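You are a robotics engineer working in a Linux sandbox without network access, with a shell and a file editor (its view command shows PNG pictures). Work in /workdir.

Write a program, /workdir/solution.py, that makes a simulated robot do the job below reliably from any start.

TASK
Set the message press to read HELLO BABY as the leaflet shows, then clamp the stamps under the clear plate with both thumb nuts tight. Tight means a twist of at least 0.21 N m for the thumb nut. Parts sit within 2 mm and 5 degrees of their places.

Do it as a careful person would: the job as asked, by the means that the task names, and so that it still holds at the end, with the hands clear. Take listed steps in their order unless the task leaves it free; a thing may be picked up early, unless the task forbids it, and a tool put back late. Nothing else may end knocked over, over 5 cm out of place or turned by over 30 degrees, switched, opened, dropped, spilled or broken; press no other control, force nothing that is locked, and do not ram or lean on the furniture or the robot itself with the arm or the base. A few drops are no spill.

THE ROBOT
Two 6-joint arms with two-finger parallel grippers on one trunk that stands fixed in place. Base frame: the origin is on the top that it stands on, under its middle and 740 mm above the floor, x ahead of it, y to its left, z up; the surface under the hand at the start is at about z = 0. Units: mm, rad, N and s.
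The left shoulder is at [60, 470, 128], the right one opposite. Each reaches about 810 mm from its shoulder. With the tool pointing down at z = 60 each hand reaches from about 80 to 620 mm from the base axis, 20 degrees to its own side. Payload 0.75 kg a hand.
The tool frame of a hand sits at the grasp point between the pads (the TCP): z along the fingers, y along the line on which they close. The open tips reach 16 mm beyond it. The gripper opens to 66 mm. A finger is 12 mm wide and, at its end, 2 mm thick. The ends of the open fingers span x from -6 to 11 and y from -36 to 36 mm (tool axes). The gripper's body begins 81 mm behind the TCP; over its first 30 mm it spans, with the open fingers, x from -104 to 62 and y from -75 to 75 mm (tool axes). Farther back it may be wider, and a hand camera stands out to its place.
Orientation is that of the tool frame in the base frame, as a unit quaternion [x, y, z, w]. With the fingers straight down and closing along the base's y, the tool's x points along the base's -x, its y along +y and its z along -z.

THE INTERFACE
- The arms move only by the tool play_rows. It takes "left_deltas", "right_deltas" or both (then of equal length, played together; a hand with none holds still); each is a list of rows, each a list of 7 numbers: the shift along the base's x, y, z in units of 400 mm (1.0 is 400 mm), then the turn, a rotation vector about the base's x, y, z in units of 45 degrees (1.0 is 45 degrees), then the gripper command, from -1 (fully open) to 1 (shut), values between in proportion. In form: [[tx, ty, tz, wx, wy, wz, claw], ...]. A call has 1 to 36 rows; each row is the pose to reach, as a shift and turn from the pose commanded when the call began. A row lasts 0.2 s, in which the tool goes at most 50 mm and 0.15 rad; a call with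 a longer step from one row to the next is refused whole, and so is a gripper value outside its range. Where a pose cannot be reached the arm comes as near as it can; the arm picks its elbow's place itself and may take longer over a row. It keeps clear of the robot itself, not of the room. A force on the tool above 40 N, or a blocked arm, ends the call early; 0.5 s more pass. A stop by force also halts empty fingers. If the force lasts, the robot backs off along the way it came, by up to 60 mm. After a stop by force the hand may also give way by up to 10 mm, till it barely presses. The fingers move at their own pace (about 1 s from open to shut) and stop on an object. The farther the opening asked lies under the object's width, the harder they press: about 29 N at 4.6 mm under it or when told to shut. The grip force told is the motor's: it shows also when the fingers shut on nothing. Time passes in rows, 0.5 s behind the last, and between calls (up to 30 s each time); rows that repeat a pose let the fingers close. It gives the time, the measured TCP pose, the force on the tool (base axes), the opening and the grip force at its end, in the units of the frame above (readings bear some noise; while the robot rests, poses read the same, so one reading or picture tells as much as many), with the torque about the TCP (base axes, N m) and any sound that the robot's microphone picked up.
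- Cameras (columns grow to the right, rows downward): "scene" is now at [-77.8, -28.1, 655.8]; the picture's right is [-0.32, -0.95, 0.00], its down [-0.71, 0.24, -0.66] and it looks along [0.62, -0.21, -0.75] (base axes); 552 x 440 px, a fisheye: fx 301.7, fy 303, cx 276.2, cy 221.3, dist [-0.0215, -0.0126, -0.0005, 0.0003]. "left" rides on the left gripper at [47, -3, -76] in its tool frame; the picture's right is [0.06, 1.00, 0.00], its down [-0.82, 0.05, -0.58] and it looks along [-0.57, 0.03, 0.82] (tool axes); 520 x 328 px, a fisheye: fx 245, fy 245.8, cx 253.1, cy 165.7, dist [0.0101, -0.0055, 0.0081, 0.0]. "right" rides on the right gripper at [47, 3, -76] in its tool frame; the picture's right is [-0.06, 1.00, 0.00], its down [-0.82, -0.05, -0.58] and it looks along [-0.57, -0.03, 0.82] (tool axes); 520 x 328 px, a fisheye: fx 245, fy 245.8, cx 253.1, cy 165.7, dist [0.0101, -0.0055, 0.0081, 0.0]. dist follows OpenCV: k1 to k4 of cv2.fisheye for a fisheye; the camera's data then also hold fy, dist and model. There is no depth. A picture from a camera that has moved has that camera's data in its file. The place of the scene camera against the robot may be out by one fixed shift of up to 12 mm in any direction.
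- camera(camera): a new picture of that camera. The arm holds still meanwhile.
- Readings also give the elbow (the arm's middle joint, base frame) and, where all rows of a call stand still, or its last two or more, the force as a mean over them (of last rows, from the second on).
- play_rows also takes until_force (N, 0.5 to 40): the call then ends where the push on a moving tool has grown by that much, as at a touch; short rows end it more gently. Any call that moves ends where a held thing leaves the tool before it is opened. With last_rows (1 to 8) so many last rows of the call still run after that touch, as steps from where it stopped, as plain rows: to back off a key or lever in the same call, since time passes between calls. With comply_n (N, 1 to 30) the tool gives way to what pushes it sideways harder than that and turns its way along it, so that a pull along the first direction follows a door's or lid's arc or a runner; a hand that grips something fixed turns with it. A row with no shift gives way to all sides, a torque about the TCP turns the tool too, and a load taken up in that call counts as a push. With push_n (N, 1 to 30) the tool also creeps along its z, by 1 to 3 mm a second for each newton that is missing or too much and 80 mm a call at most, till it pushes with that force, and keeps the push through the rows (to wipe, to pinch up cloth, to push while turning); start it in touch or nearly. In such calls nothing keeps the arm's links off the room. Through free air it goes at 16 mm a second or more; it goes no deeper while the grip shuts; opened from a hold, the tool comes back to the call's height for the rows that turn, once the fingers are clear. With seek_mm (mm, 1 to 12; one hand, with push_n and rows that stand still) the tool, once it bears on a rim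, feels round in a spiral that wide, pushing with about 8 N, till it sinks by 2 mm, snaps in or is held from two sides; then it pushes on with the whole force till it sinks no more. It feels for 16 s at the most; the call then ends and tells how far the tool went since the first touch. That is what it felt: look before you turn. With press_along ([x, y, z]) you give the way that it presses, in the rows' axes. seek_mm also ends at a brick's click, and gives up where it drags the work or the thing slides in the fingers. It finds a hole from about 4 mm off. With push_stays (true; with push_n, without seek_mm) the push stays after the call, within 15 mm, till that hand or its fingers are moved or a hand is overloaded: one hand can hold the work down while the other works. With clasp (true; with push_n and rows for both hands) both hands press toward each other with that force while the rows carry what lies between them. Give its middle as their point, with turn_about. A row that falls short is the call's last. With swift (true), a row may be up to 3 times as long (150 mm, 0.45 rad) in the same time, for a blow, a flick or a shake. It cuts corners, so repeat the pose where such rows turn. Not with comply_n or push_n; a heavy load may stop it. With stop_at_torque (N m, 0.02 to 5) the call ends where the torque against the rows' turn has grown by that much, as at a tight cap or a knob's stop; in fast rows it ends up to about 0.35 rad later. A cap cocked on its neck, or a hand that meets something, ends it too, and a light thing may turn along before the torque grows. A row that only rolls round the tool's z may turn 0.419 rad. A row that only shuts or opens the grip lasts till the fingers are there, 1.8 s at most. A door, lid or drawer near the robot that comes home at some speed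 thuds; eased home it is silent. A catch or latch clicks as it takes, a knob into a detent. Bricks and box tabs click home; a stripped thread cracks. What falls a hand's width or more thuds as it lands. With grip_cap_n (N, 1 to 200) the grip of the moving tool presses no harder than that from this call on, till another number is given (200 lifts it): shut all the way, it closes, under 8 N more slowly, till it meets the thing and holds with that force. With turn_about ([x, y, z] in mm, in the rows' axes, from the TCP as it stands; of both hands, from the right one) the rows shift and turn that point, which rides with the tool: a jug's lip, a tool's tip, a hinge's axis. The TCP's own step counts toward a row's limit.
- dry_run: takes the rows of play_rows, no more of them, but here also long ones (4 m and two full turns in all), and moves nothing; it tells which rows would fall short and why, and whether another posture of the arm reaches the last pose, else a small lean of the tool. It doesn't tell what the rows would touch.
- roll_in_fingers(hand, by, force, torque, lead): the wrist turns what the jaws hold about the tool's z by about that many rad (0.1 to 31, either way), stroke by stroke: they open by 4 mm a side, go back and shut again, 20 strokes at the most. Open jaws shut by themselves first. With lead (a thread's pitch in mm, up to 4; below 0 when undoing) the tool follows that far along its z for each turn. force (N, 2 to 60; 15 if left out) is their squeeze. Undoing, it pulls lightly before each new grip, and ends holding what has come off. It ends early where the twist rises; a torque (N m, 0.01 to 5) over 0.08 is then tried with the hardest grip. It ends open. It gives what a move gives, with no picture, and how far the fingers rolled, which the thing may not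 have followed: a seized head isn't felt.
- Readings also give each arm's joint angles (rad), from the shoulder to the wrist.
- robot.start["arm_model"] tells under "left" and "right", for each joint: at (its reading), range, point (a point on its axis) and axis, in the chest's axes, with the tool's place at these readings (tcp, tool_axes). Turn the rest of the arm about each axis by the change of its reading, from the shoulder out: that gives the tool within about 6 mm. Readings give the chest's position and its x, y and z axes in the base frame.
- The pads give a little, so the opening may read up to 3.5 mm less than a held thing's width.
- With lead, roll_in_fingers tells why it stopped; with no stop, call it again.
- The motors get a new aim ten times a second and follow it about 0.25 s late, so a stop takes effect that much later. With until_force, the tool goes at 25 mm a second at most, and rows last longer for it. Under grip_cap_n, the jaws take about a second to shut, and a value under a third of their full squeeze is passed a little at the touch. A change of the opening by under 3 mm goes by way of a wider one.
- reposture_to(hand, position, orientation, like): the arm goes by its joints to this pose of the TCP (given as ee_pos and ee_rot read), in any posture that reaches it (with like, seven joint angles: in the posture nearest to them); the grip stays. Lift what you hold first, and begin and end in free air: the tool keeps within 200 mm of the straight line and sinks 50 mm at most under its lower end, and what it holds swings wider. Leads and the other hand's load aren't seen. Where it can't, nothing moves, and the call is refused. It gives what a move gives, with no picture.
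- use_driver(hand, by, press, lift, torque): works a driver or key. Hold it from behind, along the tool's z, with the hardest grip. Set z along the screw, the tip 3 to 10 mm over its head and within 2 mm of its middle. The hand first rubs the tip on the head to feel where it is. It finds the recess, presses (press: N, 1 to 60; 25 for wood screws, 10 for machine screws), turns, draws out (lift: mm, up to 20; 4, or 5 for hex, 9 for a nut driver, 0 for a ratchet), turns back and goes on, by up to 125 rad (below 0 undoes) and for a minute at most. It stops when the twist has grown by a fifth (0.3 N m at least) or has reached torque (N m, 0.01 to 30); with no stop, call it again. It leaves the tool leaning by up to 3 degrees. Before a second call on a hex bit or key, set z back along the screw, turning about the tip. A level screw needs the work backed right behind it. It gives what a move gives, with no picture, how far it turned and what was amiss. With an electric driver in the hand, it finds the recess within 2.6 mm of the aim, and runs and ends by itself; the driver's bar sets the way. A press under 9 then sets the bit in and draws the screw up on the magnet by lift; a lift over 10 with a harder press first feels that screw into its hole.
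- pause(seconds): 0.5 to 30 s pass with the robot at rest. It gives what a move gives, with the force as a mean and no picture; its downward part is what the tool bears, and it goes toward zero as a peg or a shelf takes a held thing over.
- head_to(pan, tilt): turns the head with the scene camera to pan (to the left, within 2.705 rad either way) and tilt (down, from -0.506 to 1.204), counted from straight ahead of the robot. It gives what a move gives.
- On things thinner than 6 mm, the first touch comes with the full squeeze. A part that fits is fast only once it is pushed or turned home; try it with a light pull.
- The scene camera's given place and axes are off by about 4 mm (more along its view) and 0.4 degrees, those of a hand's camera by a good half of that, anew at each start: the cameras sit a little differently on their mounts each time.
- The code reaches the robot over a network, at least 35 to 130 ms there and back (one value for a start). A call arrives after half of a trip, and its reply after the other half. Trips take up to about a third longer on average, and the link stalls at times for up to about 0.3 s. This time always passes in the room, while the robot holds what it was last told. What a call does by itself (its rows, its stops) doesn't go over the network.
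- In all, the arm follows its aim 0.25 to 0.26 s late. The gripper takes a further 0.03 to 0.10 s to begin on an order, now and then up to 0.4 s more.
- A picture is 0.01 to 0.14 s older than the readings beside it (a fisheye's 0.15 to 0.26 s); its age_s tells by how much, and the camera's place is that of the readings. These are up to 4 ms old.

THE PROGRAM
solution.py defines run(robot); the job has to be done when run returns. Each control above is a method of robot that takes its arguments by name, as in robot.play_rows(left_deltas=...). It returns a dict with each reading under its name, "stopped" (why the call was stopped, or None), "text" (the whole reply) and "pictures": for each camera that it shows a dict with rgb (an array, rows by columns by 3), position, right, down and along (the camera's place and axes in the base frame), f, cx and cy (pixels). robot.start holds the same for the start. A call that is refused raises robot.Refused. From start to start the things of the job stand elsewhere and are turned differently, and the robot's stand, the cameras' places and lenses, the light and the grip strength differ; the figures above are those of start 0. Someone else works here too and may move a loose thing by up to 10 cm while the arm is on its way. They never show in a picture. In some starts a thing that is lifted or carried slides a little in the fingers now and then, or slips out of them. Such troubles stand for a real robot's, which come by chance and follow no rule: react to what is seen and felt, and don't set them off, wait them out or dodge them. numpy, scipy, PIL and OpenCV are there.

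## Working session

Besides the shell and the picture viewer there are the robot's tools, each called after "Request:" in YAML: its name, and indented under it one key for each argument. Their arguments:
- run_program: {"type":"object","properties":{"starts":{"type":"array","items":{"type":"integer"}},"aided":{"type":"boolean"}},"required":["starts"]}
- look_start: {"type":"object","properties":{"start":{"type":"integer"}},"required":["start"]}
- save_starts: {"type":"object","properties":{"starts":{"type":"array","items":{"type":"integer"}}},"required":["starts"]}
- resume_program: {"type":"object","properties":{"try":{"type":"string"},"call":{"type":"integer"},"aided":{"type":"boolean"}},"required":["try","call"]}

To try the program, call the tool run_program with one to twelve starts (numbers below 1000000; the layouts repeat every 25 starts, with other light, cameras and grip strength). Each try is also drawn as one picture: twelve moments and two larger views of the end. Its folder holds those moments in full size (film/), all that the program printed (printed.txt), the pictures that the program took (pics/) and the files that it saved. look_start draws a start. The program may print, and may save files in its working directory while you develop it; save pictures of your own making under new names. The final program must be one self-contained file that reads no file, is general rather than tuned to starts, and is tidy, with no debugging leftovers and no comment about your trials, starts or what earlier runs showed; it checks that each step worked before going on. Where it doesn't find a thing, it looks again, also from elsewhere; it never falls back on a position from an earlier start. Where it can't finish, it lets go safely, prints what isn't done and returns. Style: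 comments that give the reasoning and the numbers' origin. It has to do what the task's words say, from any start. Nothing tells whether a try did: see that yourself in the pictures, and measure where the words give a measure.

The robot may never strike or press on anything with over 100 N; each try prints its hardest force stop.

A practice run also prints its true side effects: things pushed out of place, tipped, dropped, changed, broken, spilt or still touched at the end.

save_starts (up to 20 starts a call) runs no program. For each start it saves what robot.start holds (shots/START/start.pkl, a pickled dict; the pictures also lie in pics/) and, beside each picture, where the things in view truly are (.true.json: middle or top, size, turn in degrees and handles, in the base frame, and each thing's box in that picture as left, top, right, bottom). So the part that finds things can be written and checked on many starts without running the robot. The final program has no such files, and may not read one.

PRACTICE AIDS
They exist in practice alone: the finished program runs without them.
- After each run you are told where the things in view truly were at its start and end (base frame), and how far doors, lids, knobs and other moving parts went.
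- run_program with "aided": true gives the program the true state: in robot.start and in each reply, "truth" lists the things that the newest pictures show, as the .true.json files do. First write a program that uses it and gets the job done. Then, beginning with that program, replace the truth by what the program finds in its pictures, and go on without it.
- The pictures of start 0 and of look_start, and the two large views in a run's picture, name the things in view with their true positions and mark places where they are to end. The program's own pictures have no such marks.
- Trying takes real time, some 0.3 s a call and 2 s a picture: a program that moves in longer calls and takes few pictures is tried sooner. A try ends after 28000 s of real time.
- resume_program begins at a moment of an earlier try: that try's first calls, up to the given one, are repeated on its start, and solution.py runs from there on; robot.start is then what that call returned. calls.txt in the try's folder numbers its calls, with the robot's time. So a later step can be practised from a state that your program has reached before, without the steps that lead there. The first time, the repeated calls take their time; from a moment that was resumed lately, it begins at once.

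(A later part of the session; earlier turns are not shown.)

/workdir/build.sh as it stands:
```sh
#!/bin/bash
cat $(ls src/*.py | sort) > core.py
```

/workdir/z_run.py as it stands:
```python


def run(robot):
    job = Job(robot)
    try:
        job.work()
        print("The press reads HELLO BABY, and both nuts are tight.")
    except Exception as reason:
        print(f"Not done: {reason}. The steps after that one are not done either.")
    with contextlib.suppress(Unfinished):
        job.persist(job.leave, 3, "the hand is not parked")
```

```bash
cd /workdir; ls; ls src; wc -l src/*.py; cat final.sh; diff -r src src_031
```

```text
__pycache__
an1.py
an10.py
an11.py
an12.py
an13.py
an14.py
an14_.py
an15.py
an16.py
an17.py
an18.py
an19.py
an2.py
an20.py
an21.py
an22.py
an23.py
an24.py
an25.py
an26.py
an27.py
an28.py
an29.py
an3.py
an30.py
an31.py
an32.py
an33.py
an34.py
an35.py
an36.py
an37.py
an38.py
an39.py
an4.py
an40.py
an41.py
an42.py
an43.py
an44.py
an45.py
an46.py
an47.py
an48.py
an49.py
an5.py
an50.py
an51.py
an52.py
an53.py
an54.py
an55.py
an56.py
an57.py
an58.py
an59.py
an6.py
an60.py
an61.py
an62.py
an63.py
an64.py
an65.py
an66.py
an67.py
an7.py
an8.py
an9.py
ba.py
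ba2.py
ba3.py
build.sh
cmd.pkl
core.py
dev.py
devrun.py
dims.py
em.py
exp.py
exp2.py
final.sh
final_020.py
final_031.py
fing.py
kin0.py
let.py
lst.py
mk.sh
mont.py
pics
plot.py
resume.txt
runs
seat0.pkl
seat1.pkl
shots
solution.py
src
src_031
src_ctx10
src_ctx11
src_ctx4
src_ctx7
src_ctx8
src_ctx9
start0
sv.py
sv2.py
sweep.py
top.py
tplan.py
tr.py
v
vis0.py
vw.py
x_drop.py
x_look.py
x_main.py
x_nut1.py
x_old10.py
x_old8.py
x_old9.py
x_perch.py
z_head.txt
z_run.py
zoom.py
a_geom.py
b_view.py
c_models.py
d_kin.py
e_arm.py
f_survey.py
g_routes.py
h_calibrate.py
i_find.py
j_things.py
k_plan.py
l_place.py
m_job.py
   138 src/a_geom.py
   195 src/b_view.py
   157 src/c_models.py
    58 src/d_kin.py
   217 src/e_arm.py
   131 src/f_survey.py
   121 src/g_routes.py
    97 src/h_calibrate.py
   211 src/i_find.py
   149 src/j_things.py
   103 src/k_plan.py
   201 src/l_place.py
   330 src/m_job.py
  2108 total
#!/bin/bash
cd /workdir; ./build.sh
cat z_head.txt core.py z_run.py | grep -v '# DEV$' > solution.py
python -c "import ast;ast.parse(open('solution.py').read())"; grep -nE "note\(|checkpoint|devrun" solution.py; wc -l solution.py
diff -r src/c_models.py src_031/c_models.py
116d115
< ON_PLATE = 38.5         # the height of the seated plate's top, and so of a tight nut's underside
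diff -r src/f_survey.py src_031/f_survey.py
116c116
<     def small_things(self, floor=0):
---
>     def small_things(self):
118c118
<         light, _, pink, _ = self.maps(floor + 17)
---
>         light, _, pink, _ = self.maps(17)
diff -r src/i_find.py src_031/i_find.py
152,153c152
<     """A nut may lean on the tip of a stud, but the freer fit has to do clearly better than the level one."""
<     middle, fits = pink_middle(view, place + 12 * UP, reach, 0.3), []
---
>     middle = pink_middle(view, place + 12 * UP, reach, 0.3)
156,162c155,159
<     for yaw, (lean, handicap) in itertools.product((0, 15, 30), ((0.015, 0), (0.15, 0.07))):
<         guess, prior = flat(*middle[:2], place[2], yaw * DEG), spread(3, (lean, lean, 0.15))
<         p, quality = fit_round(view, guess, nut_lines, prior, (8, 4, 2, 2))
<         fits.append((quality - handicap, p))
<     score, p = max(fits, key=lambda fit: fit[0])
<     note("  nut", score, tilt_of(p) / DEG)  # DEV
<     return p if score > 0.55 else None
---
>     prior = spread(3, (0.015, 0.015, 0.15))
>     p, quality = max((fit_round(view, flat(*middle[:2], place[2], yaw * DEG), nut_lines, prior, (8, 4, 2, 2))
>                       for yaw in (0, 15, 30)), key=lambda found: found[1])
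>     note("  nut", quality)  # DEV
>     return p if quality > 0.55 else None
diff -r src/l_place.py src_031/l_place.py
161c161
<         # Taking stock masks the placed things, and the plate or a nut may have fallen onto just those.
---
>         # Taking stock masks the placed stamps, and the plate may have fallen onto just those.
165,168d164
<         for strength, kind, p in Survey(view).small_things(ON_PLATE):
<             known = any(isinstance(thing, Nut) and apart(p, thing.pose) < 20 for thing in self.things)
<             if kind == "nut" and not known and self.floor_at(p) > DECK:
<                 self.things.append(Nut(raised(p, ON_PLATE + 5), strength))
diff -r src/m_job.py src_031/m_job.py
5a6
> ON_PLATE = 38.5             # the height of a tight nut's underside
131,139d131
<     def start_thread(self, arm):
<         """The thread takes only under a push. Without one, the joints' creep may lift the nut as the wrist rolls."""
<         for _ in range(4):
<             note("  bear", arm.reply[arm.name + "_ft_force"][2], arm.held_up)  # DEV
<             if not arm.bears:
<                 arm.go(raised(arm.pose, -2), touching=True)
<         arm.roll(STROKE, 0.25, touching=True, stop_at_torque=0.3)
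<         note("  rolled", arm.reply[arm.name + "_ft_force"][2], arm.held_up)  # DEV
< 
197c189,190
<             self.start_thread(arm)
---
>             # The thread takes under the light push, before the fingers let go.
>             arm.roll(STROKE, 0.25, touching=True, stop_at_torque=0.3)
```

```bash
cd /workdir; cat src/m_job.py
```

```text
# ------------------------------------------------------------------ the job

MESSAGE = "HELLOBABY"       # the leaflet sets it in this order, the far row first, then the plate and the nuts
EMPTY = 15.0                # the narrowest thing is 21.5 mm wide
STROKE = 2.9                # the wrist rolls 3.05 rad either way
# The twist has to reach 0.21 N m. The wrist's friction varies by 0.05 N m, so the aim lies well above that;
# weak fingers ride over the nut's lobes first, and then three tries with the lesser value have to do.
TIGHT, ENOUGH = 0.38, 0.27


class Job(Workplace):
    def sight_press(self, arm, view):
        """Where this view shows the press: for the last mm only that counts, not the arm's readings."""
        letters = [(t.placed, t.letter) for t in self.things if t.placed and t.letter]
        hiding = [b for t in self.things if t.placed and not t.letter for b in moved(t.pose, t.opaque)]
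        if arm.load is not None:
            hiding += moved(view.pose @ inverse(arm.mount) @ arm.held, arm.load.opaque)
        guess = inverse(view.pose) @ self.press
        for reaches in ((6, 2, 2), (14, 6, 2, 2)):
            fit = view.fit(press_lines(inverse(guess)[:3, 3], letters), guess, spread(reaches[0] / 2.5, 0.015), reaches,
                           others=moved(inverse(view.pose), hiding))
            note("  press", fit.quality, fit.count, to_twist(inverse(guess) @ fit.pose))  # DEV
            if fit.quality > 0.5:
                return view.pose @ fit.pose
        raise Trouble(f"the {arm.name} hand's camera does not find the press")

    def sight_load(self, arm, view, may_turn=True):
        """Where the load lies in the fingers. Between flat pads it can only slide along them and turn on them."""
        if arm.opening < EMPTY:
            raise Trouble(f"the {arm.load} has slipped out of the fingers")
        tool, turn, fits = view.pose @ inverse(arm.mount), np.kron(np.eye(2), arm.held[:3, :3]), []
        # It stayed, it slid, or it turned too; the freer a fit is, the better it has to do.
        for mm, rad, reaches, handicap in ((1.2, 0.015, (5, 2, 2), 0), (5, 0.015, (14, 6, 2, 2), 0.08),
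                                           (5, 0.2, (14, 6, 2, 2), 0.2))[:2 + may_turn]:
            prior = turn.T @ spread((mm, 0.7, mm), (0.02, rad, 0.02)) @ turn
            p, quality = arm.load.fit(view, tool @ arm.held, prior, reaches)
            fits.append((quality - handicap, quality, inverse(tool) @ p))
        _, quality, held = max(fits, key=lambda fit: fit[0])
        note("  load", fits[0][1], quality, to_twist(inverse(arm.held) @ held), arm.opening, [round(f[1], 2) for f in fits])  # DEV
        if quality > 0.45:
            arm.held = held

    def pick(self, thing, move):
        """Takes the thing up. Gives False if the last look shows that it needs another plan."""
        arm, grasp, letter, p = move.arm, move.grasp, thing.letter, thing.pose
        self.use(arm)
        self.space(arm).travel(raised(p @ grasp.tool, HOVER), move.opening)
        for _ in range(3):
            before, p = p, self.measure(thing, arm.look(), 14)
            if p is None:
                self.lose(thing, thing.pose)
                raise Trouble(f"the {thing} is no longer where it was")
            tool, off = p @ grasp.tool, to_twist(inverse(before @ grasp.tool) @ p @ grasp.tool)
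            cost, opening = effort(Space(arm, self.boxes(thing)), thing.pose, grasp)
            if cost == np.inf or thing.letter != letter or np.linalg.norm(off[3:]) > 15 * DEG:
                return False
            if np.linalg.norm(off[:3]) < 4 and opening == arm.asked:
                break
            arm.go(raised(tool, HOVER), opening=opening)
        if arm.lower(tool) > 3.5:
            raise Trouble(f"the fingers met something above the {thing}")
        arm.grip(0)
        note("gripped", thing, arm.opening, arm.held_up)  # DEV
        if abs(arm.opening + 0.8 - grasp.width) > 2.5:
            raise Trouble(f"the fingers closed to {arm.opening} mm at the {thing}")
        arm.load, arm.held = thing, inverse(grasp.tool)
        arm.go(raised(tool, HOVER))
        self.sight_load(arm, arm.look())
        return True

    def let_go(self, arm):
        """Opens by little, so that the fingers stay clear of the neighbours, and draws straight up."""
        if arm.load is not None:
            arm.load.pose, arm.load = arm.pose_at(arm.reading()) @ arm.held, None
        arm.grip(min(arm.opening + 9, FULL_OPENING) if arm.asked == 0 else arm.asked)
        up = arm.straight(arm.q, raised(arm.pose, 35)) or Space(arm, self.boxes()).aloft(arm.q)
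        arm.follow([arm.q] + (up or [arm.q]))

    def put_down(self, arm, p):
        """Feels for the table in steps of 3 mm, about 8 N each, as its height is known only to a few mm."""
        self.space(arm).travel(raised(p @ inverse(arm.held), 20))
        self.sight_load(arm, arm.look())
        for depth in range(1, 14, 3):
            arm.go(raised(p @ inverse(arm.held), -depth), touching=True)
            note("  down", depth, arm.held_up)  # DEV
            if arm.held_up > 2.5 or arm.bears:
                break
        arm.go(raised(arm.pose, max(arm.held_up - 1.5, 0)), touching=True)
        self.let_go(arm)

    def push(self, arm, seat, tool):
        """Sends the tool there. Gives whether the load has passed the rim of its seat, and how far off it is."""
        arm.go(tool, touching=True)
        view = arm.look()
        # Down here the load's lower edges blend with the deck, and they alone would tell a turn.
        self.sight_load(arm, view, may_turn=False)
        there = inverse(self.sight_press(arm, view)) @ view.pose @ inverse(arm.mount) @ arm.held
        note("insert", to_twist(inverse(seat) @ there), arm.held_up)  # DEV
        return apply(inverse(seat) @ there, arm.load.feet)[:, 2].max() < arm.load.entry - 2.1, (there - seat)[:3, 3]

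    def insert(self, arm, seat):
        """Lowers the load into its seat (press frame), which takes it within about 1 mm.

        The soft arm lands some tenths of a mm off, anew each time, so a miss is lifted and tried again.
        """
        thing, random, offset = arm.load, np.random.default_rng(), np.zeros(3)
        self.space(arm).travel(raised(self.press @ seat @ inverse(arm.held), thing.entry + 13))
        for attempt in range(8):
            view = arm.look()
            self.sight_load(arm, view)
            if apply(seat @ inverse(arm.held), TIPS)[2] < DECK - 1:
                raise Trouble(f"the {thing} lies too deep in the fingers")
            goal = self.sight_press(arm, view) @ pose(offset) @ seat @ inverse(arm.held)
            note("attempt", attempt, apply(seat @ inverse(arm.held), TIPS)[2] - DECK)  # DEV
            # A mm of command beyond the rim presses with 2.5 N. The arm may stop short, hence the further pushes.
            height = thing.entry - 4.2
            for count in range(4):
                inside, miss = self.push(arm, seat, raised(goal, height))
                if inside or count and arm.bears:
                    break
                height -= 2.8 + np.clip(miss[2] - thing.entry, 0, 3)
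            # A load let go on the rim would tip, so a second picture has to agree.
            if inside and self.push(arm, seat, raised(goal, min(height, -0.5)))[0]:
                return
            offset = (0.5 * (offset - miss) + random.normal(0, 0.1 * attempt, 3)) * (1, 1, 0)
            arm.go(raised(goal, thing.entry + 13))
        raise Trouble(f"the {thing} does not go into its place")

    def start_thread(self, arm):
        """The thread takes only under a push. Without one, the joints' creep may lift the nut as the wrist rolls."""
        for _ in range(4):
            note("  bear", arm.reply[arm.name + "_ft_force"][2], arm.held_up)  # DEV
            if not arm.bears:
                arm.go(raised(arm.pose, -2), touching=True)
        arm.roll(STROKE, 0.25, touching=True, stop_at_torque=0.3)
        note("  rolled", arm.reply[arm.name + "_ft_force"][2], arm.held_up)  # DEV

    def seated(self, thing, view):
        """Whether the view, if there is one, shows the thing in the place where it has been set."""
        p = None if view is None else thing.seated(view, self.sight_press(self.active, view) @ thing.seat(thing.placed))
        if p is not None:
            thing.pose, thing.measured = p, True
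        return p is not None

    def confirm(self, thing, view=None):
        """Checks a placed thing. Unless this view or two of three close looks show it seated, it counts as loose."""
        if self.seated(thing, view):
            return True
        votes = collections.Counter()
        for turn in (0, 120, 240):
            if 2 not in votes.values():
                view = self.look_at(thing.middle[:3, 3], 75, yaws=[turn + d for d in (0, 50, -50)])
                votes[self.seated(thing, view)] += 1
        if votes[True] < 2:
            print(f"the {thing} is not seen in its place")
            thing.placed, thing.measured, thing.looks, self.lost = None, False, 0, thing.pose
            self.fallen |= thing is not self.plate
        return votes[True] == 2

    def recover(self):
        """After a mishap: what is still held goes onto a free spot, and the hand draws up."""
        arm = self.active
        if arm is None:
            return
        thing = arm.load
        if thing is not None and thing.placed:
            arm.load = None
        elif thing is not None:
            arm.grip(0)
            if arm.opening < EMPTY:
                arm.load = None
                self.fallen |= thing is not self.plate
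                self.lose(thing, arm.pose)
        if arm.load is not None:
            space, grasp = Space(arm, self.boxes(thing)), Grasp(inverse(arm.held), arm.opening, 0)
            boxes = self.boxes(thing) + robot_boxes(self.arms)
            for stance in stances(thing):
                for _, p in free_spots(thing, boxes, stance, lambda spot: 0.004 * apart(spot, arm.pose)):
                    if effort(space, p, grasp)[0] < 20:
                        return self.put_down(arm, p)
        self.let_go(arm)

    def bring(self, thing, move, at):
        """Carries out a move. Gives whether the thing is now seen in its place."""
        arm = move.arm
        note("MOVE", thing, thing.pose[:3, 3], move.arm.name, move.cost, move.opening, move.final, move.end[:2, 3])  # DEV
        if not self.pick(thing, move):
            return False
        if not move.final:
            self.put_down(arm, move.end)
            return False
        self.insert(arm, inverse(self.press) @ move.end)
        thing.placed = at
        if isinstance(thing, Nut):
            self.start_thread(arm)
        self.let_go(arm)
        return self.confirm(thing, arm.look())

    def advance(self, kind, letter, at):
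        """Brings a thing one move nearer to this place of the press. Gives it once it is there."""
        for thing in self.things:
            if thing.placed == at:
                return thing
        seat, things = self.press @ kind.seat(at), self.provide(kind, letter)
        if not things:
            raise Unfinished(f"no {kind.named(letter)} was found")
        for thing in things:
            # It may have dropped into its place, and a nut there must not be pulled at.
            if thing.letter == letter and np.abs(thing.offset(seat, thing.pose) / (4, 4, 3, 0.1, 0.1, 0.1)).max() < 1:
                thing.placed = at
                if self.confirm(thing):
                    return thing
        move, thing = min(((plan(t, seat, self.arms, self.boxes(t), self.active), t) for t in things),
                          key=lambda found: found[0].cost)
        if move.cost == np.inf:
            self.lose(thing, thing.pose)
            self.doubt(thing.pose, seat)
            raise Trouble(f"the fingers find no room at the {thing}")
        try:
            return self.bring(thing, move, at) and thing
        except Trouble:
            thing.failed[move.arm.name, id(move.grasp)] += 1
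            raise

    def persist(self, step, tries, failure):
        """Repeats a step till it gives a result, with the hand set free after each mishap."""
        for _ in range(tries):
            checkpoint(self)  # DEV
            try:
                if result := step():
                    return result
            except (Trouble, self.robot.Refused) as trouble:
                print(trouble)
                note("TROUBLE", trouble)  # DEV
                with contextlib.suppress(Trouble, self.robot.Refused):
                    self.recover()
        raise Unfinished(failure)

    def set_part(self, kind, letter, at):
        step = functools.partial(self.advance, kind, letter, at)
        return self.persist(step, 25, f"the {kind.named(letter)} is not in its place")

    def set_message(self):
        stamps = [self.set_part(Stamp, letter, at) for letter, at in zip(MESSAGE, POCKETS)]
        # With the rows along the hand's x, the fingers hide none of them.
        view = self.look_at(apply(self.press, DECK * UP), 90, yaws=yaw_of(self.press) / DEG + np.array([90, 270]))
        return all([self.confirm(stamp, view) for stamp in stamps])

    def wound_back(self, arm, p):
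        """Of the eight grasps of a nut at p, the one that leaves the wrist the longest stroke."""
        tools = [p @ grasp.tool for grasp in Nut.grasps if not grasp.drawback]
        reached = [(arm.link.hand * q[5], tool) for tool in tools if (q := arm.joints_for(tool)) is not None]
        if not reached:
            raise Trouble(f"the {arm.name} arm does not reach the nut")
        return min(reached, key=lambda found: found[0])[1]

    def grip_nut(self, arm, nut):
        """Takes the nut on its stud from just above it. Gives how high it still stands over the plate."""
        view = arm.look()
        press, p = self.sight_press(arm, view), self.measure(nut, view, 8)
        there = None if p is None else inverse(press) @ p
        if there is None or apart(there, flat(*nut.placed)) > 2.5:
            self.confirm(nut)
            raise Trouble("the nut is not seen on its stud")
        tool = self.wound_back(arm, press @ flat(*there[:3, 3], yaw_of(there)))
        arm.lower(tool)
        arm.grip(0)
        note("regrip", there[:3, 3], tilt_of(there) / DEG, yaw_of(there) / DEG % 45, arm.opening, arm.rolled, arm.held_up)  # DEV
        if abs(arm.opening - 26) > 3:
            raise Trouble(f"the fingers closed to {arm.opening} mm at the nut")
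        return there[2, 3] - ON_PLATE

    def turn_nut(self, arm, gap):
        """One stroke. Gives the greatest twist that the nut has withstood in it.

        The thread advances 1 mm a turn, and the gap may be overrated by 1.5 mm; from there on the wrist goes in steps.
        Once the nut bears, its twist grows by 0.8 N m a radian.
        """
        gripped, first, most = arm.opening, arm.rolled, 0.0
        if gap > 1.6:
            arm.roll(min(arm.rolled + (gap - 1.5) * math.tau, STROKE), 0.25, touching=True, stop_at_torque=0.3)
            arm.idle.append(arm.twist)
        while arm.rolled < STROKE - 0.05 and most < TIGHT and (most < 0.12 or arm.opening < gripped + 0.9):
            step = 0.04 if gap == -1 and arm.rolled < first + 0.15 else 0.4 if most < 0.12 and gap > -1 else 0.1
            arm.roll(min(arm.rolled + step, STROKE), 0.1, touching=True)
            twist = arm.twist - np.median(arm.idle)
            note("  twist", arm.rolled, arm.twist, twist, arm.opening)  # DEV
            if twist < 0.1 and most < 0.2:
                arm.idle.append(arm.twist)
            most = max(most, twist)
        return most

    def tighten(self, at):
        """Turns the nut on this stud till it is tight. Gives the twist that it withstands."""
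        nut, twists = self.set_part(Nut, None, at), []
        arm = min(self.arms, key=lambda a: apart(nut.pose, pose(a.shoulder)))
        self.use(arm)
        self.space(arm).travel(raised(self.wound_back(arm, self.press @ flat(*at, nut.pose[2, 3])), HOVER), 44)
        for _ in range(16):
            gap = self.grip_nut(arm, nut)
            # Should the stroke be stopped, the next one goes in small steps.
            bore, nut.bears = nut.bears, True
            twists.append(self.turn_nut(arm, -1 if bore else gap))
            nut.bears = twists[-1] > 0.2
            arm.grip(44)
            # A rolling wrist lets the other joints creep, so the readings say nothing about the command here.
            arm.go(raised(arm.pose, HOVER), touching=True)
            if twists[-1] > TIGHT or sum(twist > ENOUGH for twist in twists) >= 3:
                return max(twists)
            arm.roll(-2.55, 0.4, touching=True)
        raise Trouble("the nut does not get tight")

    def work(self):
        self.persist(self.prepare, 4, "the press could not be made out")
        self.persist(self.take_inventory, 8, "the things on the table could not be made out")
        self.persist(self.set_message, 3, "the message does not read right")
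        self.set_part(Plate, None, (0, 0))
        # One nut may ease the other, so each is tried a second time.
        for at in STUDS + STUDS[::-1]:
            twist = self.persist(functools.partial(self.tighten, at), 4, "a nut is not tight")
            print(f"the nut at y = {at[1]} withstands {twist:.2f} N m")

    def leave(self):
        """Lets go of what is still held, and parks the hands."""
        if self.active is not None and self.active.load is not None:
            self.recover()
        self.use(None)
        return True
```

```bash
cd /workdir; cat src/i_find.py src/j_things.py
```

```text
# ------------------------------------------------------------------ things in a hand's picture (poses on the map)

GRAIN = 0.5         # mm a pixel of a straightened patch


def straightened(view, p, half):
    """The picture's part on the plane z = 0 of p, out to half either way; x runs down the rows."""
    steps = np.arange(-half, half + GRAIN / 2, GRAIN)
    pixels = view.pixels(apply(p, np.stack(np.meshgrid(steps, steps, [0.0], indexing="ij"), axis=-1)[:, :, 0]))
    return view.sample(view.rgb, pixels), view.shows(pixels)


def inked(view, p, half):
    """Ink is a narrow line that is darker, above all in green, than what lies on both sides of it."""
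    rgb, shown = straightened(view, p, half)
    red, green, blue = np.moveaxis(np.log(rgb + 8), -1, 0)
    dark = cv2.morphologyEx(green, cv2.MORPH_BLACKHAT, np.ones((9, 9), np.uint8))
    pink = cv2.GaussianBlur(red + blue - 2 * green, (0, 0), 1.5)
    pink -= np.median(pink[shown]) if shown.any() else 0
    return np.clip(dark, 0, 0.7) * np.clip(pink / 0.15 + 0.2, 0, 1) * shown


@functools.cache
def letter_patch(letter, degrees):
    patch = np.zeros((8 * 49, 8 * 49), np.uint8)
    for stroke in strokes(letter):
        points = (stroke @ rot((0, 0, degrees * DEG)).T)[:, 1::-1] / GRAIN * 8 + 195.5
        cv2.polylines(patch, [points.round().astype(np.int32)], False, 255, 27)
    return cv2.GaussianBlur(cv2.resize(patch, (49, 49), interpolation=cv2.INTER_AREA).astype(np.float32), (0, 0), 1)


def best_letter(view, face, reach, turns):
    """(likeness, letter, pose of the face) of the letter that is most like the ink within reach of face."""
    ink, best = inked(view, face, 12 + reach), (0.0, None, face)
    # A faint noise floor keeps blank patches from matching by chance.
    ink = (ink + 0.02 * (np.indices(ink.shape).sum(axis=0) % 2)).astype(np.float32)
    steps = np.arange(-reach, reach + GRAIN / 2, GRAIN)
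    for letter, degrees in itertools.product(LETTERS, turns):
        scores = cv2.matchTemplate(ink, letter_patch(letter, degrees), cv2.TM_CCOEFF_NORMED)
        row, col = np.unravel_index(scores.argmax(), scores.shape)
        if scores[row, col] > best[0]:
            best = (float(scores[row, col]), letter, face @ flat(steps[row], steps[col], 0, degrees * DEG))
    return best


def fit_stamp(view, guess, letter, prior, reaches=(6, 2, 2)):
    """Fits a stamp, with the prior's axes in the middle of its head. Gives its pose and the fit's quality."""
    middle = HEAD[0]
    samples = placed(inverse(middle), stamp_lines(letter, tilt_of(guess) > 0.6))
    fit = view.fit(samples, inverse(view.pose) @ guess @ middle, prior, reaches, moved(inverse(middle), [HEAD, FOOT]))
    return view.pose @ fit.pose @ inverse(middle), fit.quality


def fit_askew(view, guess, letter, tight, loose):
    """Fits a stamp with a tight prior on its lean, and with a loose one, which has to do clearly better.

    Seen from straight above, the faint lower edges fold onto the strong upper ones; that proves nothing.
    """
    plain, askew = fit_stamp(view, guess, letter, tight), fit_stamp(view, guess, letter, loose, (8, 4, 2, 2))
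    leans = np.linalg.norm(rotvec(inverse(plain[0]) @ askew[0])) > 6 * DEG
    return askew if leans and askew[1] > plain[1] + 0.06 and face_shown(view, askew[0]) < math.cos(14 * DEG) else plain


def face_shown(view, p):
    """The cosine of the angle under which the camera sees a stamp's face."""
    return float(unit(view.pose[:3, 3] - apply(p, (0, 0, FACE))) @ p[:3, 2])


def read_face(view, p):
    """(likeness, letter, pose) from the face of a stamp whose head has been fitted either way round."""
    likeness, letter, face = best_letter(view, p @ pose((0, 0, FACE)), 1.5, (0, 180))
    return likeness, letter, p if face[:3, 0] @ p[:3, 0] > 0 else p @ flat(0, 0, 0, math.pi)


def find_upright(view, place, reach):
    """(pose, letter) of a stamp that shows its letter within reach of place, or None."""
    likeness, letter, face = best_letter(view, flat(*place[:2], place[2] + FACE), reach, range(0, 360, 8))
    if likeness < 0.5:
        return None
    p = face @ pose((0, 0, -FACE))
    for _ in range(2):
        # It may stand askew on the edge of something.
        p, quality = fit_askew(view, p, letter, *(spread((3, 3, 4), (lean, lean, 0.1)) for lean in (0.015, 0.2)))
        before = letter
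        likeness, letter, p = read_face(view, p)
        note("  upright", before, letter, likeness, quality, tilt_of(p) / DEG)  # DEV
        if letter == before and likeness > 0.8 and quality > 0.45:
            return p, letter
    return None


def pink_middle(view, place, reach, least):
    """The middle of the patch nearest to place that is pinker than its surroundings by least, or None."""
    half = reach + 30
    rgb, shown = straightened(view, pose(place), half)
    red, green, blue = np.moveaxis(np.log(cv2.GaussianBlur(rgb, (0, 0), 2) + 8), -1, 0)
    pink = red + blue - 2 * green
    if not shown.any():
        return None
    pink = np.clip(pink - np.median(pink[shown & (pink > np.percentile(pink[shown], 40))]), 0, 2 * least) * shown
    pink = cv2.GaussianBlur(pink, (0, 0), 7 / GRAIN)
    offsets = np.moveaxis(np.indices(pink.shape), 0, -1) * GRAIN - half
    peaks = offsets[(pink == ndimage.maximum_filter(pink, 21)) & (pink > 0.6 * least)]
    peaks = [peak for peak in peaks if np.hypot(*peak) < reach]
    return place + (*min(peaks, key=np.linalg.norm), 0) if peaks else None


def resting(p, body, floor):
    """The pose, raised or lowered till the body's lowest corner is on the floor."""
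    return raised(p, floor - corners(moved(p, body))[:, 2].min())


def find_tipped(view, place, reach, known):
    """(pose, letter or None) of a stamp that lies on a side or on its face near place, or None.

    From some sides several poses fit about as well, so the known one is given a head start.
    """
    def fitted(p, reaches):
        return fit_stamp(view, p, None, spread(4, np.where(np.abs(p[2, :3]) > 0.5, 0.12, 0.015)), reaches)

    middle = pink_middle(view, place + 18 * UP, reach, 0.04)
    if middle is None:
        return None
    tips = ((90, 0, 0), 360), ((0, 90, 0), 360), ((180, 0, 0), 180)
    guesses = [flat(*middle[:2], 0, yaw * DEG) @ pose(axes=rot(np.array(tip) * DEG)) @ pose((0, 0, -12))
               for tip, yaws in tips for yaw in range(0, yaws, 15)]
    found = sorted((fitted(resting(p, [HEAD, FOOT], place[2]), (7, 2)) for p in guesses), key=lambda item: -item[1])
    starts = [(p, 0.0) for p, _ in found[:8]]
    if tilt_of(known) > 45 * DEG:
        starts.append((fitted(known, (7, 2))[0], 0.15))
    ranked = []
    for start, lead in starts:
        p, quality = fitted(start, (2, 2))
        likeness, letter, turned = read_face(view, p) if face_shown(view, p) > 0.25 else (0.4, None, p)
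        # A face in view has to show a letter.
        ranked.append((quality + lead + 0.4 * (likeness - 0.4), turned, letter if likeness > 0.7 else None))
    ranked.sort(key=lambda item: -item[0])
    note("  tipped", [(round(s, 2), l, np.round(p[:3, 2], 1).tolist()) for s, p, l in ranked[:4]])  # DEV
    return ranked[0][1:] if ranked[0][0] > 0.45 else None


def fit_round(view, guess, model, prior, reaches=(6, 2, 2), start=None):
    """Fits a nut or the plate, whose outlines depend on where the camera is. Gives the pose and the quality."""
    guess, start = (None if p is None else inverse(view.pose) @ p for p in (guess, start))
    fit = view.fit(model(inverse(guess if start is None else start)[:3, 3]), guess, prior, reaches, start=start)
    return view.pose @ fit.pose, fit.quality


def find_nut(view, place, reach):
    """A nut may lean on the tip of a stud, but the freer fit has to do clearly better than the level one."""
    middle, fits = pink_middle(view, place + 12 * UP, reach, 0.3), []
    if middle is None:
        return None
    for yaw, (lean, handicap) in itertools.product((0, 15, 30), ((0.015, 0), (0.15, 0.07))):
        guess, prior = flat(*middle[:2], place[2], yaw * DEG), spread(3, (lean, lean, 0.15))
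        p, quality = fit_round(view, guess, nut_lines, prior, (8, 4, 2, 2))
        fits.append((quality - handicap, p))
    score, p = max(fits, key=lambda fit: fit[0])
    note("  nut", score, tilt_of(p) / DEG)  # DEV
    return p if score > 0.55 else None


def fit_fallen_plate(view, guess, prior, reaches):
    """Over a teal tray the sheet's tint is lost, and the knob stands out by its shade alone."""
    def model(p, eye):
        samples = plate_lines(eye)
        knob = samples[:, 6] == TEAL
        beside = apply(p, samples[:, :3] * np.where(knob[:, None], (1.3, 1.3, 1), (1.1, 1.04, 1)))
        over = tints(view.sample(view.rgb, view.pixels(beside)), view.ground)[1] > 0.12
        samples[over & knob, 6] = STEP
        return samples[knob | ~over]

    rough, _ = fit_round(view, guess, functools.partial(model, guess), prior, reaches)
    return fit_round(view, guess, functools.partial(model, rough), prior, (2, 2), start=rough)


def find_plate(view, guess):
    """The dark outline is tried on the table only; over the press it would settle on the deck's edges."""
    models = [plate_lines, functools.partial(plate_lines, dark=True)] if guess[2, 3] < 10 else [plate_lines]
    prior = spread((7, 7, 4), (0.015, 0.015, 0.05))
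    p, quality = max((fit_round(view, guess, model, prior, (18, 8, 4, 2, 2)) for model in models),
                     key=lambda found: found[1])
    note("  plate", quality)  # DEV
    if quality > 0.6:
        return p
    p, quality = fit_fallen_plate(view, guess, spread(4, 0.04), (12, 6, 2, 2))
    note("  plate as fallen", quality)  # DEV
    return p if quality > 0.55 else None


def find_knobs(view, place, reach):
    """Pixels of the round teal patches near place that are about as wide as the plate's knob, the clearest first."""
    rgb, shown = straightened(view, pose(place), reach)
    teal = ndimage.minimum_filter(tints(rgb, view.ground)[1] * shown, 30)
    grey = cv2.GaussianBlur(rgb.mean(axis=2), (0, 0), 1.5).astype(np.uint8)
    circles = cv2.HoughCircles(grey, cv2.HOUGH_GRADIENT, 1, 20, param1=14, param2=10, minRadius=22, maxRadius=33)
    return [view.pixels(place + (row * GRAIN - reach, col * GRAIN - reach, 0))
            for col, row, _ in ([] if circles is None else circles[0]) if teal[int(row), int(col)] > 0.08]


def find_fallen_plate(view, near):
    """The plate where it does not look dark: across a tray or the press, or with a long edge propped up on one."""
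    knobs = find_knobs(view, np.r_[near[:2, 3], 45], 130)[:2]
    guesses = [flat(*view.on_level(knob, top), yaw * DEG) @ pose(axes=rot((0, lean * DEG, 0))) @ pose(-KNOB_RIM * UP)
               for knob in knobs for top, lean in ((36, 0), (61, 0), (46, 22), (46, -22)) for yaw in range(0, 180, 15)]
    p, quality = max((fit_fallen_plate(view, guess, spread((2, 2, 7), 0.08), (12, 6, 2, 2)) for guess in guesses),
                     key=lambda found: found[1], default=(None, 0))
    note("  fallen plate", quality, len(guesses))  # DEV
    return p if quality > 0.55 else None


# ------------------------------------------------------------------ the loose things and their grasps

# The tool's pose in the thing's frame, the width gripped, and what it adds to the cost of setting the thing home.
Grasp = collections.namedtuple("Grasp", "tool width drawback")
PITCHES = (0, 12, -12, 25, -25, 38, -38)


def tips_at(height, yaw, pitch, depth=0.0, aside=0.0):
    """The tool that closes level on a point of a thing's axis, with its tips so far beyond and beside it."""
    leaning = hand_down(yaw * DEG) @ pose(axes=rot((0, pitch * DEG, 0)))
    return pose((0, 0, height)) @ leaning @ pose((aside, 0, depth) - TIPS)


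class Thing:
    """A loose thing. Till a hand's camera has measured it, only its place is known, to about 10 mm.

    body: its boxes. turns: its symmetries. height: of its seat on the press. entry: how far above that it bears on
    a rim when it misses. feet: where it would bear. placed: the place on the press where it has been set, or None.
    """

    letter, doubted, feet, turns = None, False, [(0, 0, 0)], (0, 180)

    def __init__(self, p, strength=1.0):
        self.pose, self.strength = p, strength
        self.measured, self.placed, self.looks, self.failed = False, None, 0, collections.Counter()

    def __str__(self):
        return self.named(self.letter)

    @classmethod
    def named(cls, letter):
        return f"{cls.__name__.lower()} {letter or ''}".strip()

    @classmethod
    def seat(cls, at):
        return flat(*at, cls.height)

    @property
    def middle(self):
        return self.pose @ self.body[0][0]

    @property
    def lying(self):
        return tilt_of(self.pose) > 45 * DEG

    @property
    def opaque(self):
        return self.body

    def boxes(self):
        if self.measured:
            return moved(self.pose, self.body)
        return [box(self.pose, (-19, -19, 0), (19, 19, 28))] if self.strength > SURE else []

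    def outline(self):
        """Points all over the body, 12 mm apart at the most, so that no other thing fits between them."""
        return np.vstack([apply(middle, list(itertools.product(*(np.linspace(-h, h, 2 + int(h / 6)) for h in half))))
                          for middle, half in self.body])

    def offset(self, seat, p):
        return min((to_twist(inverse(seat) @ other) for other in self.alike(p)), key=lambda off: abs(off[5]))

    def alike(self, p):
        return [p @ flat(0, 0, 0, turn * DEG) for turn in self.turns]

    def nearest(self, p):
        """Of the poses that look like p, the one nearest to the pose known so far."""
        return max(self.alike(p), key=lambda other: np.sum(other[:3, :3] * self.pose[:3, :3]))

    def seated(self, view, seat):
        """The pose at which the view shows the thing in its seat, to the task's 2 mm and 5 degrees, or None."""
        self.pose = self.nearest(seat)
        p = self.find(view, seat[:3, 3], 8)
        off = np.full(6, np.inf) if p is None else self.offset(seat, p)
        note("seated?", self, off)  # DEV
        return p if np.abs(off[:3]).max() < 2 and np.linalg.norm(off[3:]) < 5 * DEG else None


class Stamp(Thing):
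    body, height, entry = [HEAD, FOOT], SEAT, 5.1
    # Seated, the upper 11 mm of the head stand above the deck, and the rows leave room only across the long side.
    # A lying stamp is taken 3 mm higher, to pass over the 12 mm high tray that it may lie against.
    grasps = [Grasp(tips_at(13.5, yaw, side + pitch, -1 - abs(pitch) / 30 - 3 * bool(side % 180 and abs(pitch) < 30)),
                    25.7 if yaw % 180 else 21.5, 0 if yaw % 180 and not side and abs(pitch) < 30 else np.inf)
              for yaw in range(0, 360, 90) for side in range(0, 360, 90) for pitch in PITCHES]

    @property
    def turns(self):
        return (0, 180) if self.letter in (None, "H", "O") else (0,)

    def find(self, view, place, reach):
        p, letter = find_upright(view, place, reach) or find_tipped(view, place, reach, self.pose) or (None, None)
        if p is None:
            return None
        if self.doubted and tilt_of(p) > 45 * DEG:
            letter = None
        known, self.letter = self.letter, letter
        p, self.letter = self.nearest(p), letter or known
        return p

    def fit(self, view, guess, prior, reaches):
        return fit_stamp(view, guess, self.letter, prior, reaches)

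    def seated(self, view, seat):
        """A pocket leaves 0.7 mm and 2 degrees of play. A stamp on its rim is higher, and so seems to stand aside."""
        p, quality = self.fit(view, seat, spread((0.6, 0.6, 0.3), (0.01, 0.01, 0.025)), (4, 2, 2))
        likeness, letter, p = read_face(view, p)
        off = self.offset(seat, p)
        note("seated?", self, letter, likeness, quality, off)  # DEV
        reads = letter == self.letter and likeness > 0.85 and quality > 0.55
        return p if reads and math.hypot(*off[:2]) < 0.9 and abs(off[5]) < 2 * DEG else None


class Nut(Thing):
    # A nut sinks 4.4 mm onto its stud before the thread takes.
    body, height, entry, turns, bears = column(np.eye(4), 14, 0, 15), 45.4, 4.4, range(0, 360, 45), False
    # Each pad takes two lobes, 11 mm apart; it is that wide only from 2 mm behind its tip on.
    grasps = [Grasp(tips_at(10, yaw + 22.5, pitch, 6 - abs(pitch) / 12, 0.5), 26.4, np.inf if pitch else 0)
              for yaw in range(0, 360, 45) for pitch in PITCHES]

    def offset(self, seat, p):
        """On its stud, a nut may be turned anyhow, and lower by any way."""
        off = super().offset(seat, p)
        return np.r_[off[:2], max(off[2], 0), off[3:5], 0]

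    def find(self, view, place, reach):
        p = find_nut(view, place, reach)
        return None if p is None else self.nearest(p)

    def fit(self, view, guess, prior, reaches):
        return fit_round(view, guess, nut_lines, prior, reaches)


class Plate(Thing):
    body, opaque, height, entry, feet = [KNOB, SHEET], [KNOB], 33.5, 15.5, [(*at, 0) for at in STUDS]
    # Fingers that close along the plate keep it from tipping on one stud, and the camera sees both its ends.
    grasps = [Grasp(tips_at(28, yaw, pitch, 5), 27.4, 1.5 * abs(math.sin(yaw * DEG)))
              for yaw in range(0, 360, 30) for pitch in PITCHES]

    def boxes(self):
        return moved(self.pose, self.body)

    def find(self, view, place, reach):
        return find_plate(view, self.pose)

    def fit(self, view, guess, prior, reaches):
        return fit_round(view, guess, plate_lines, prior, reaches)
```

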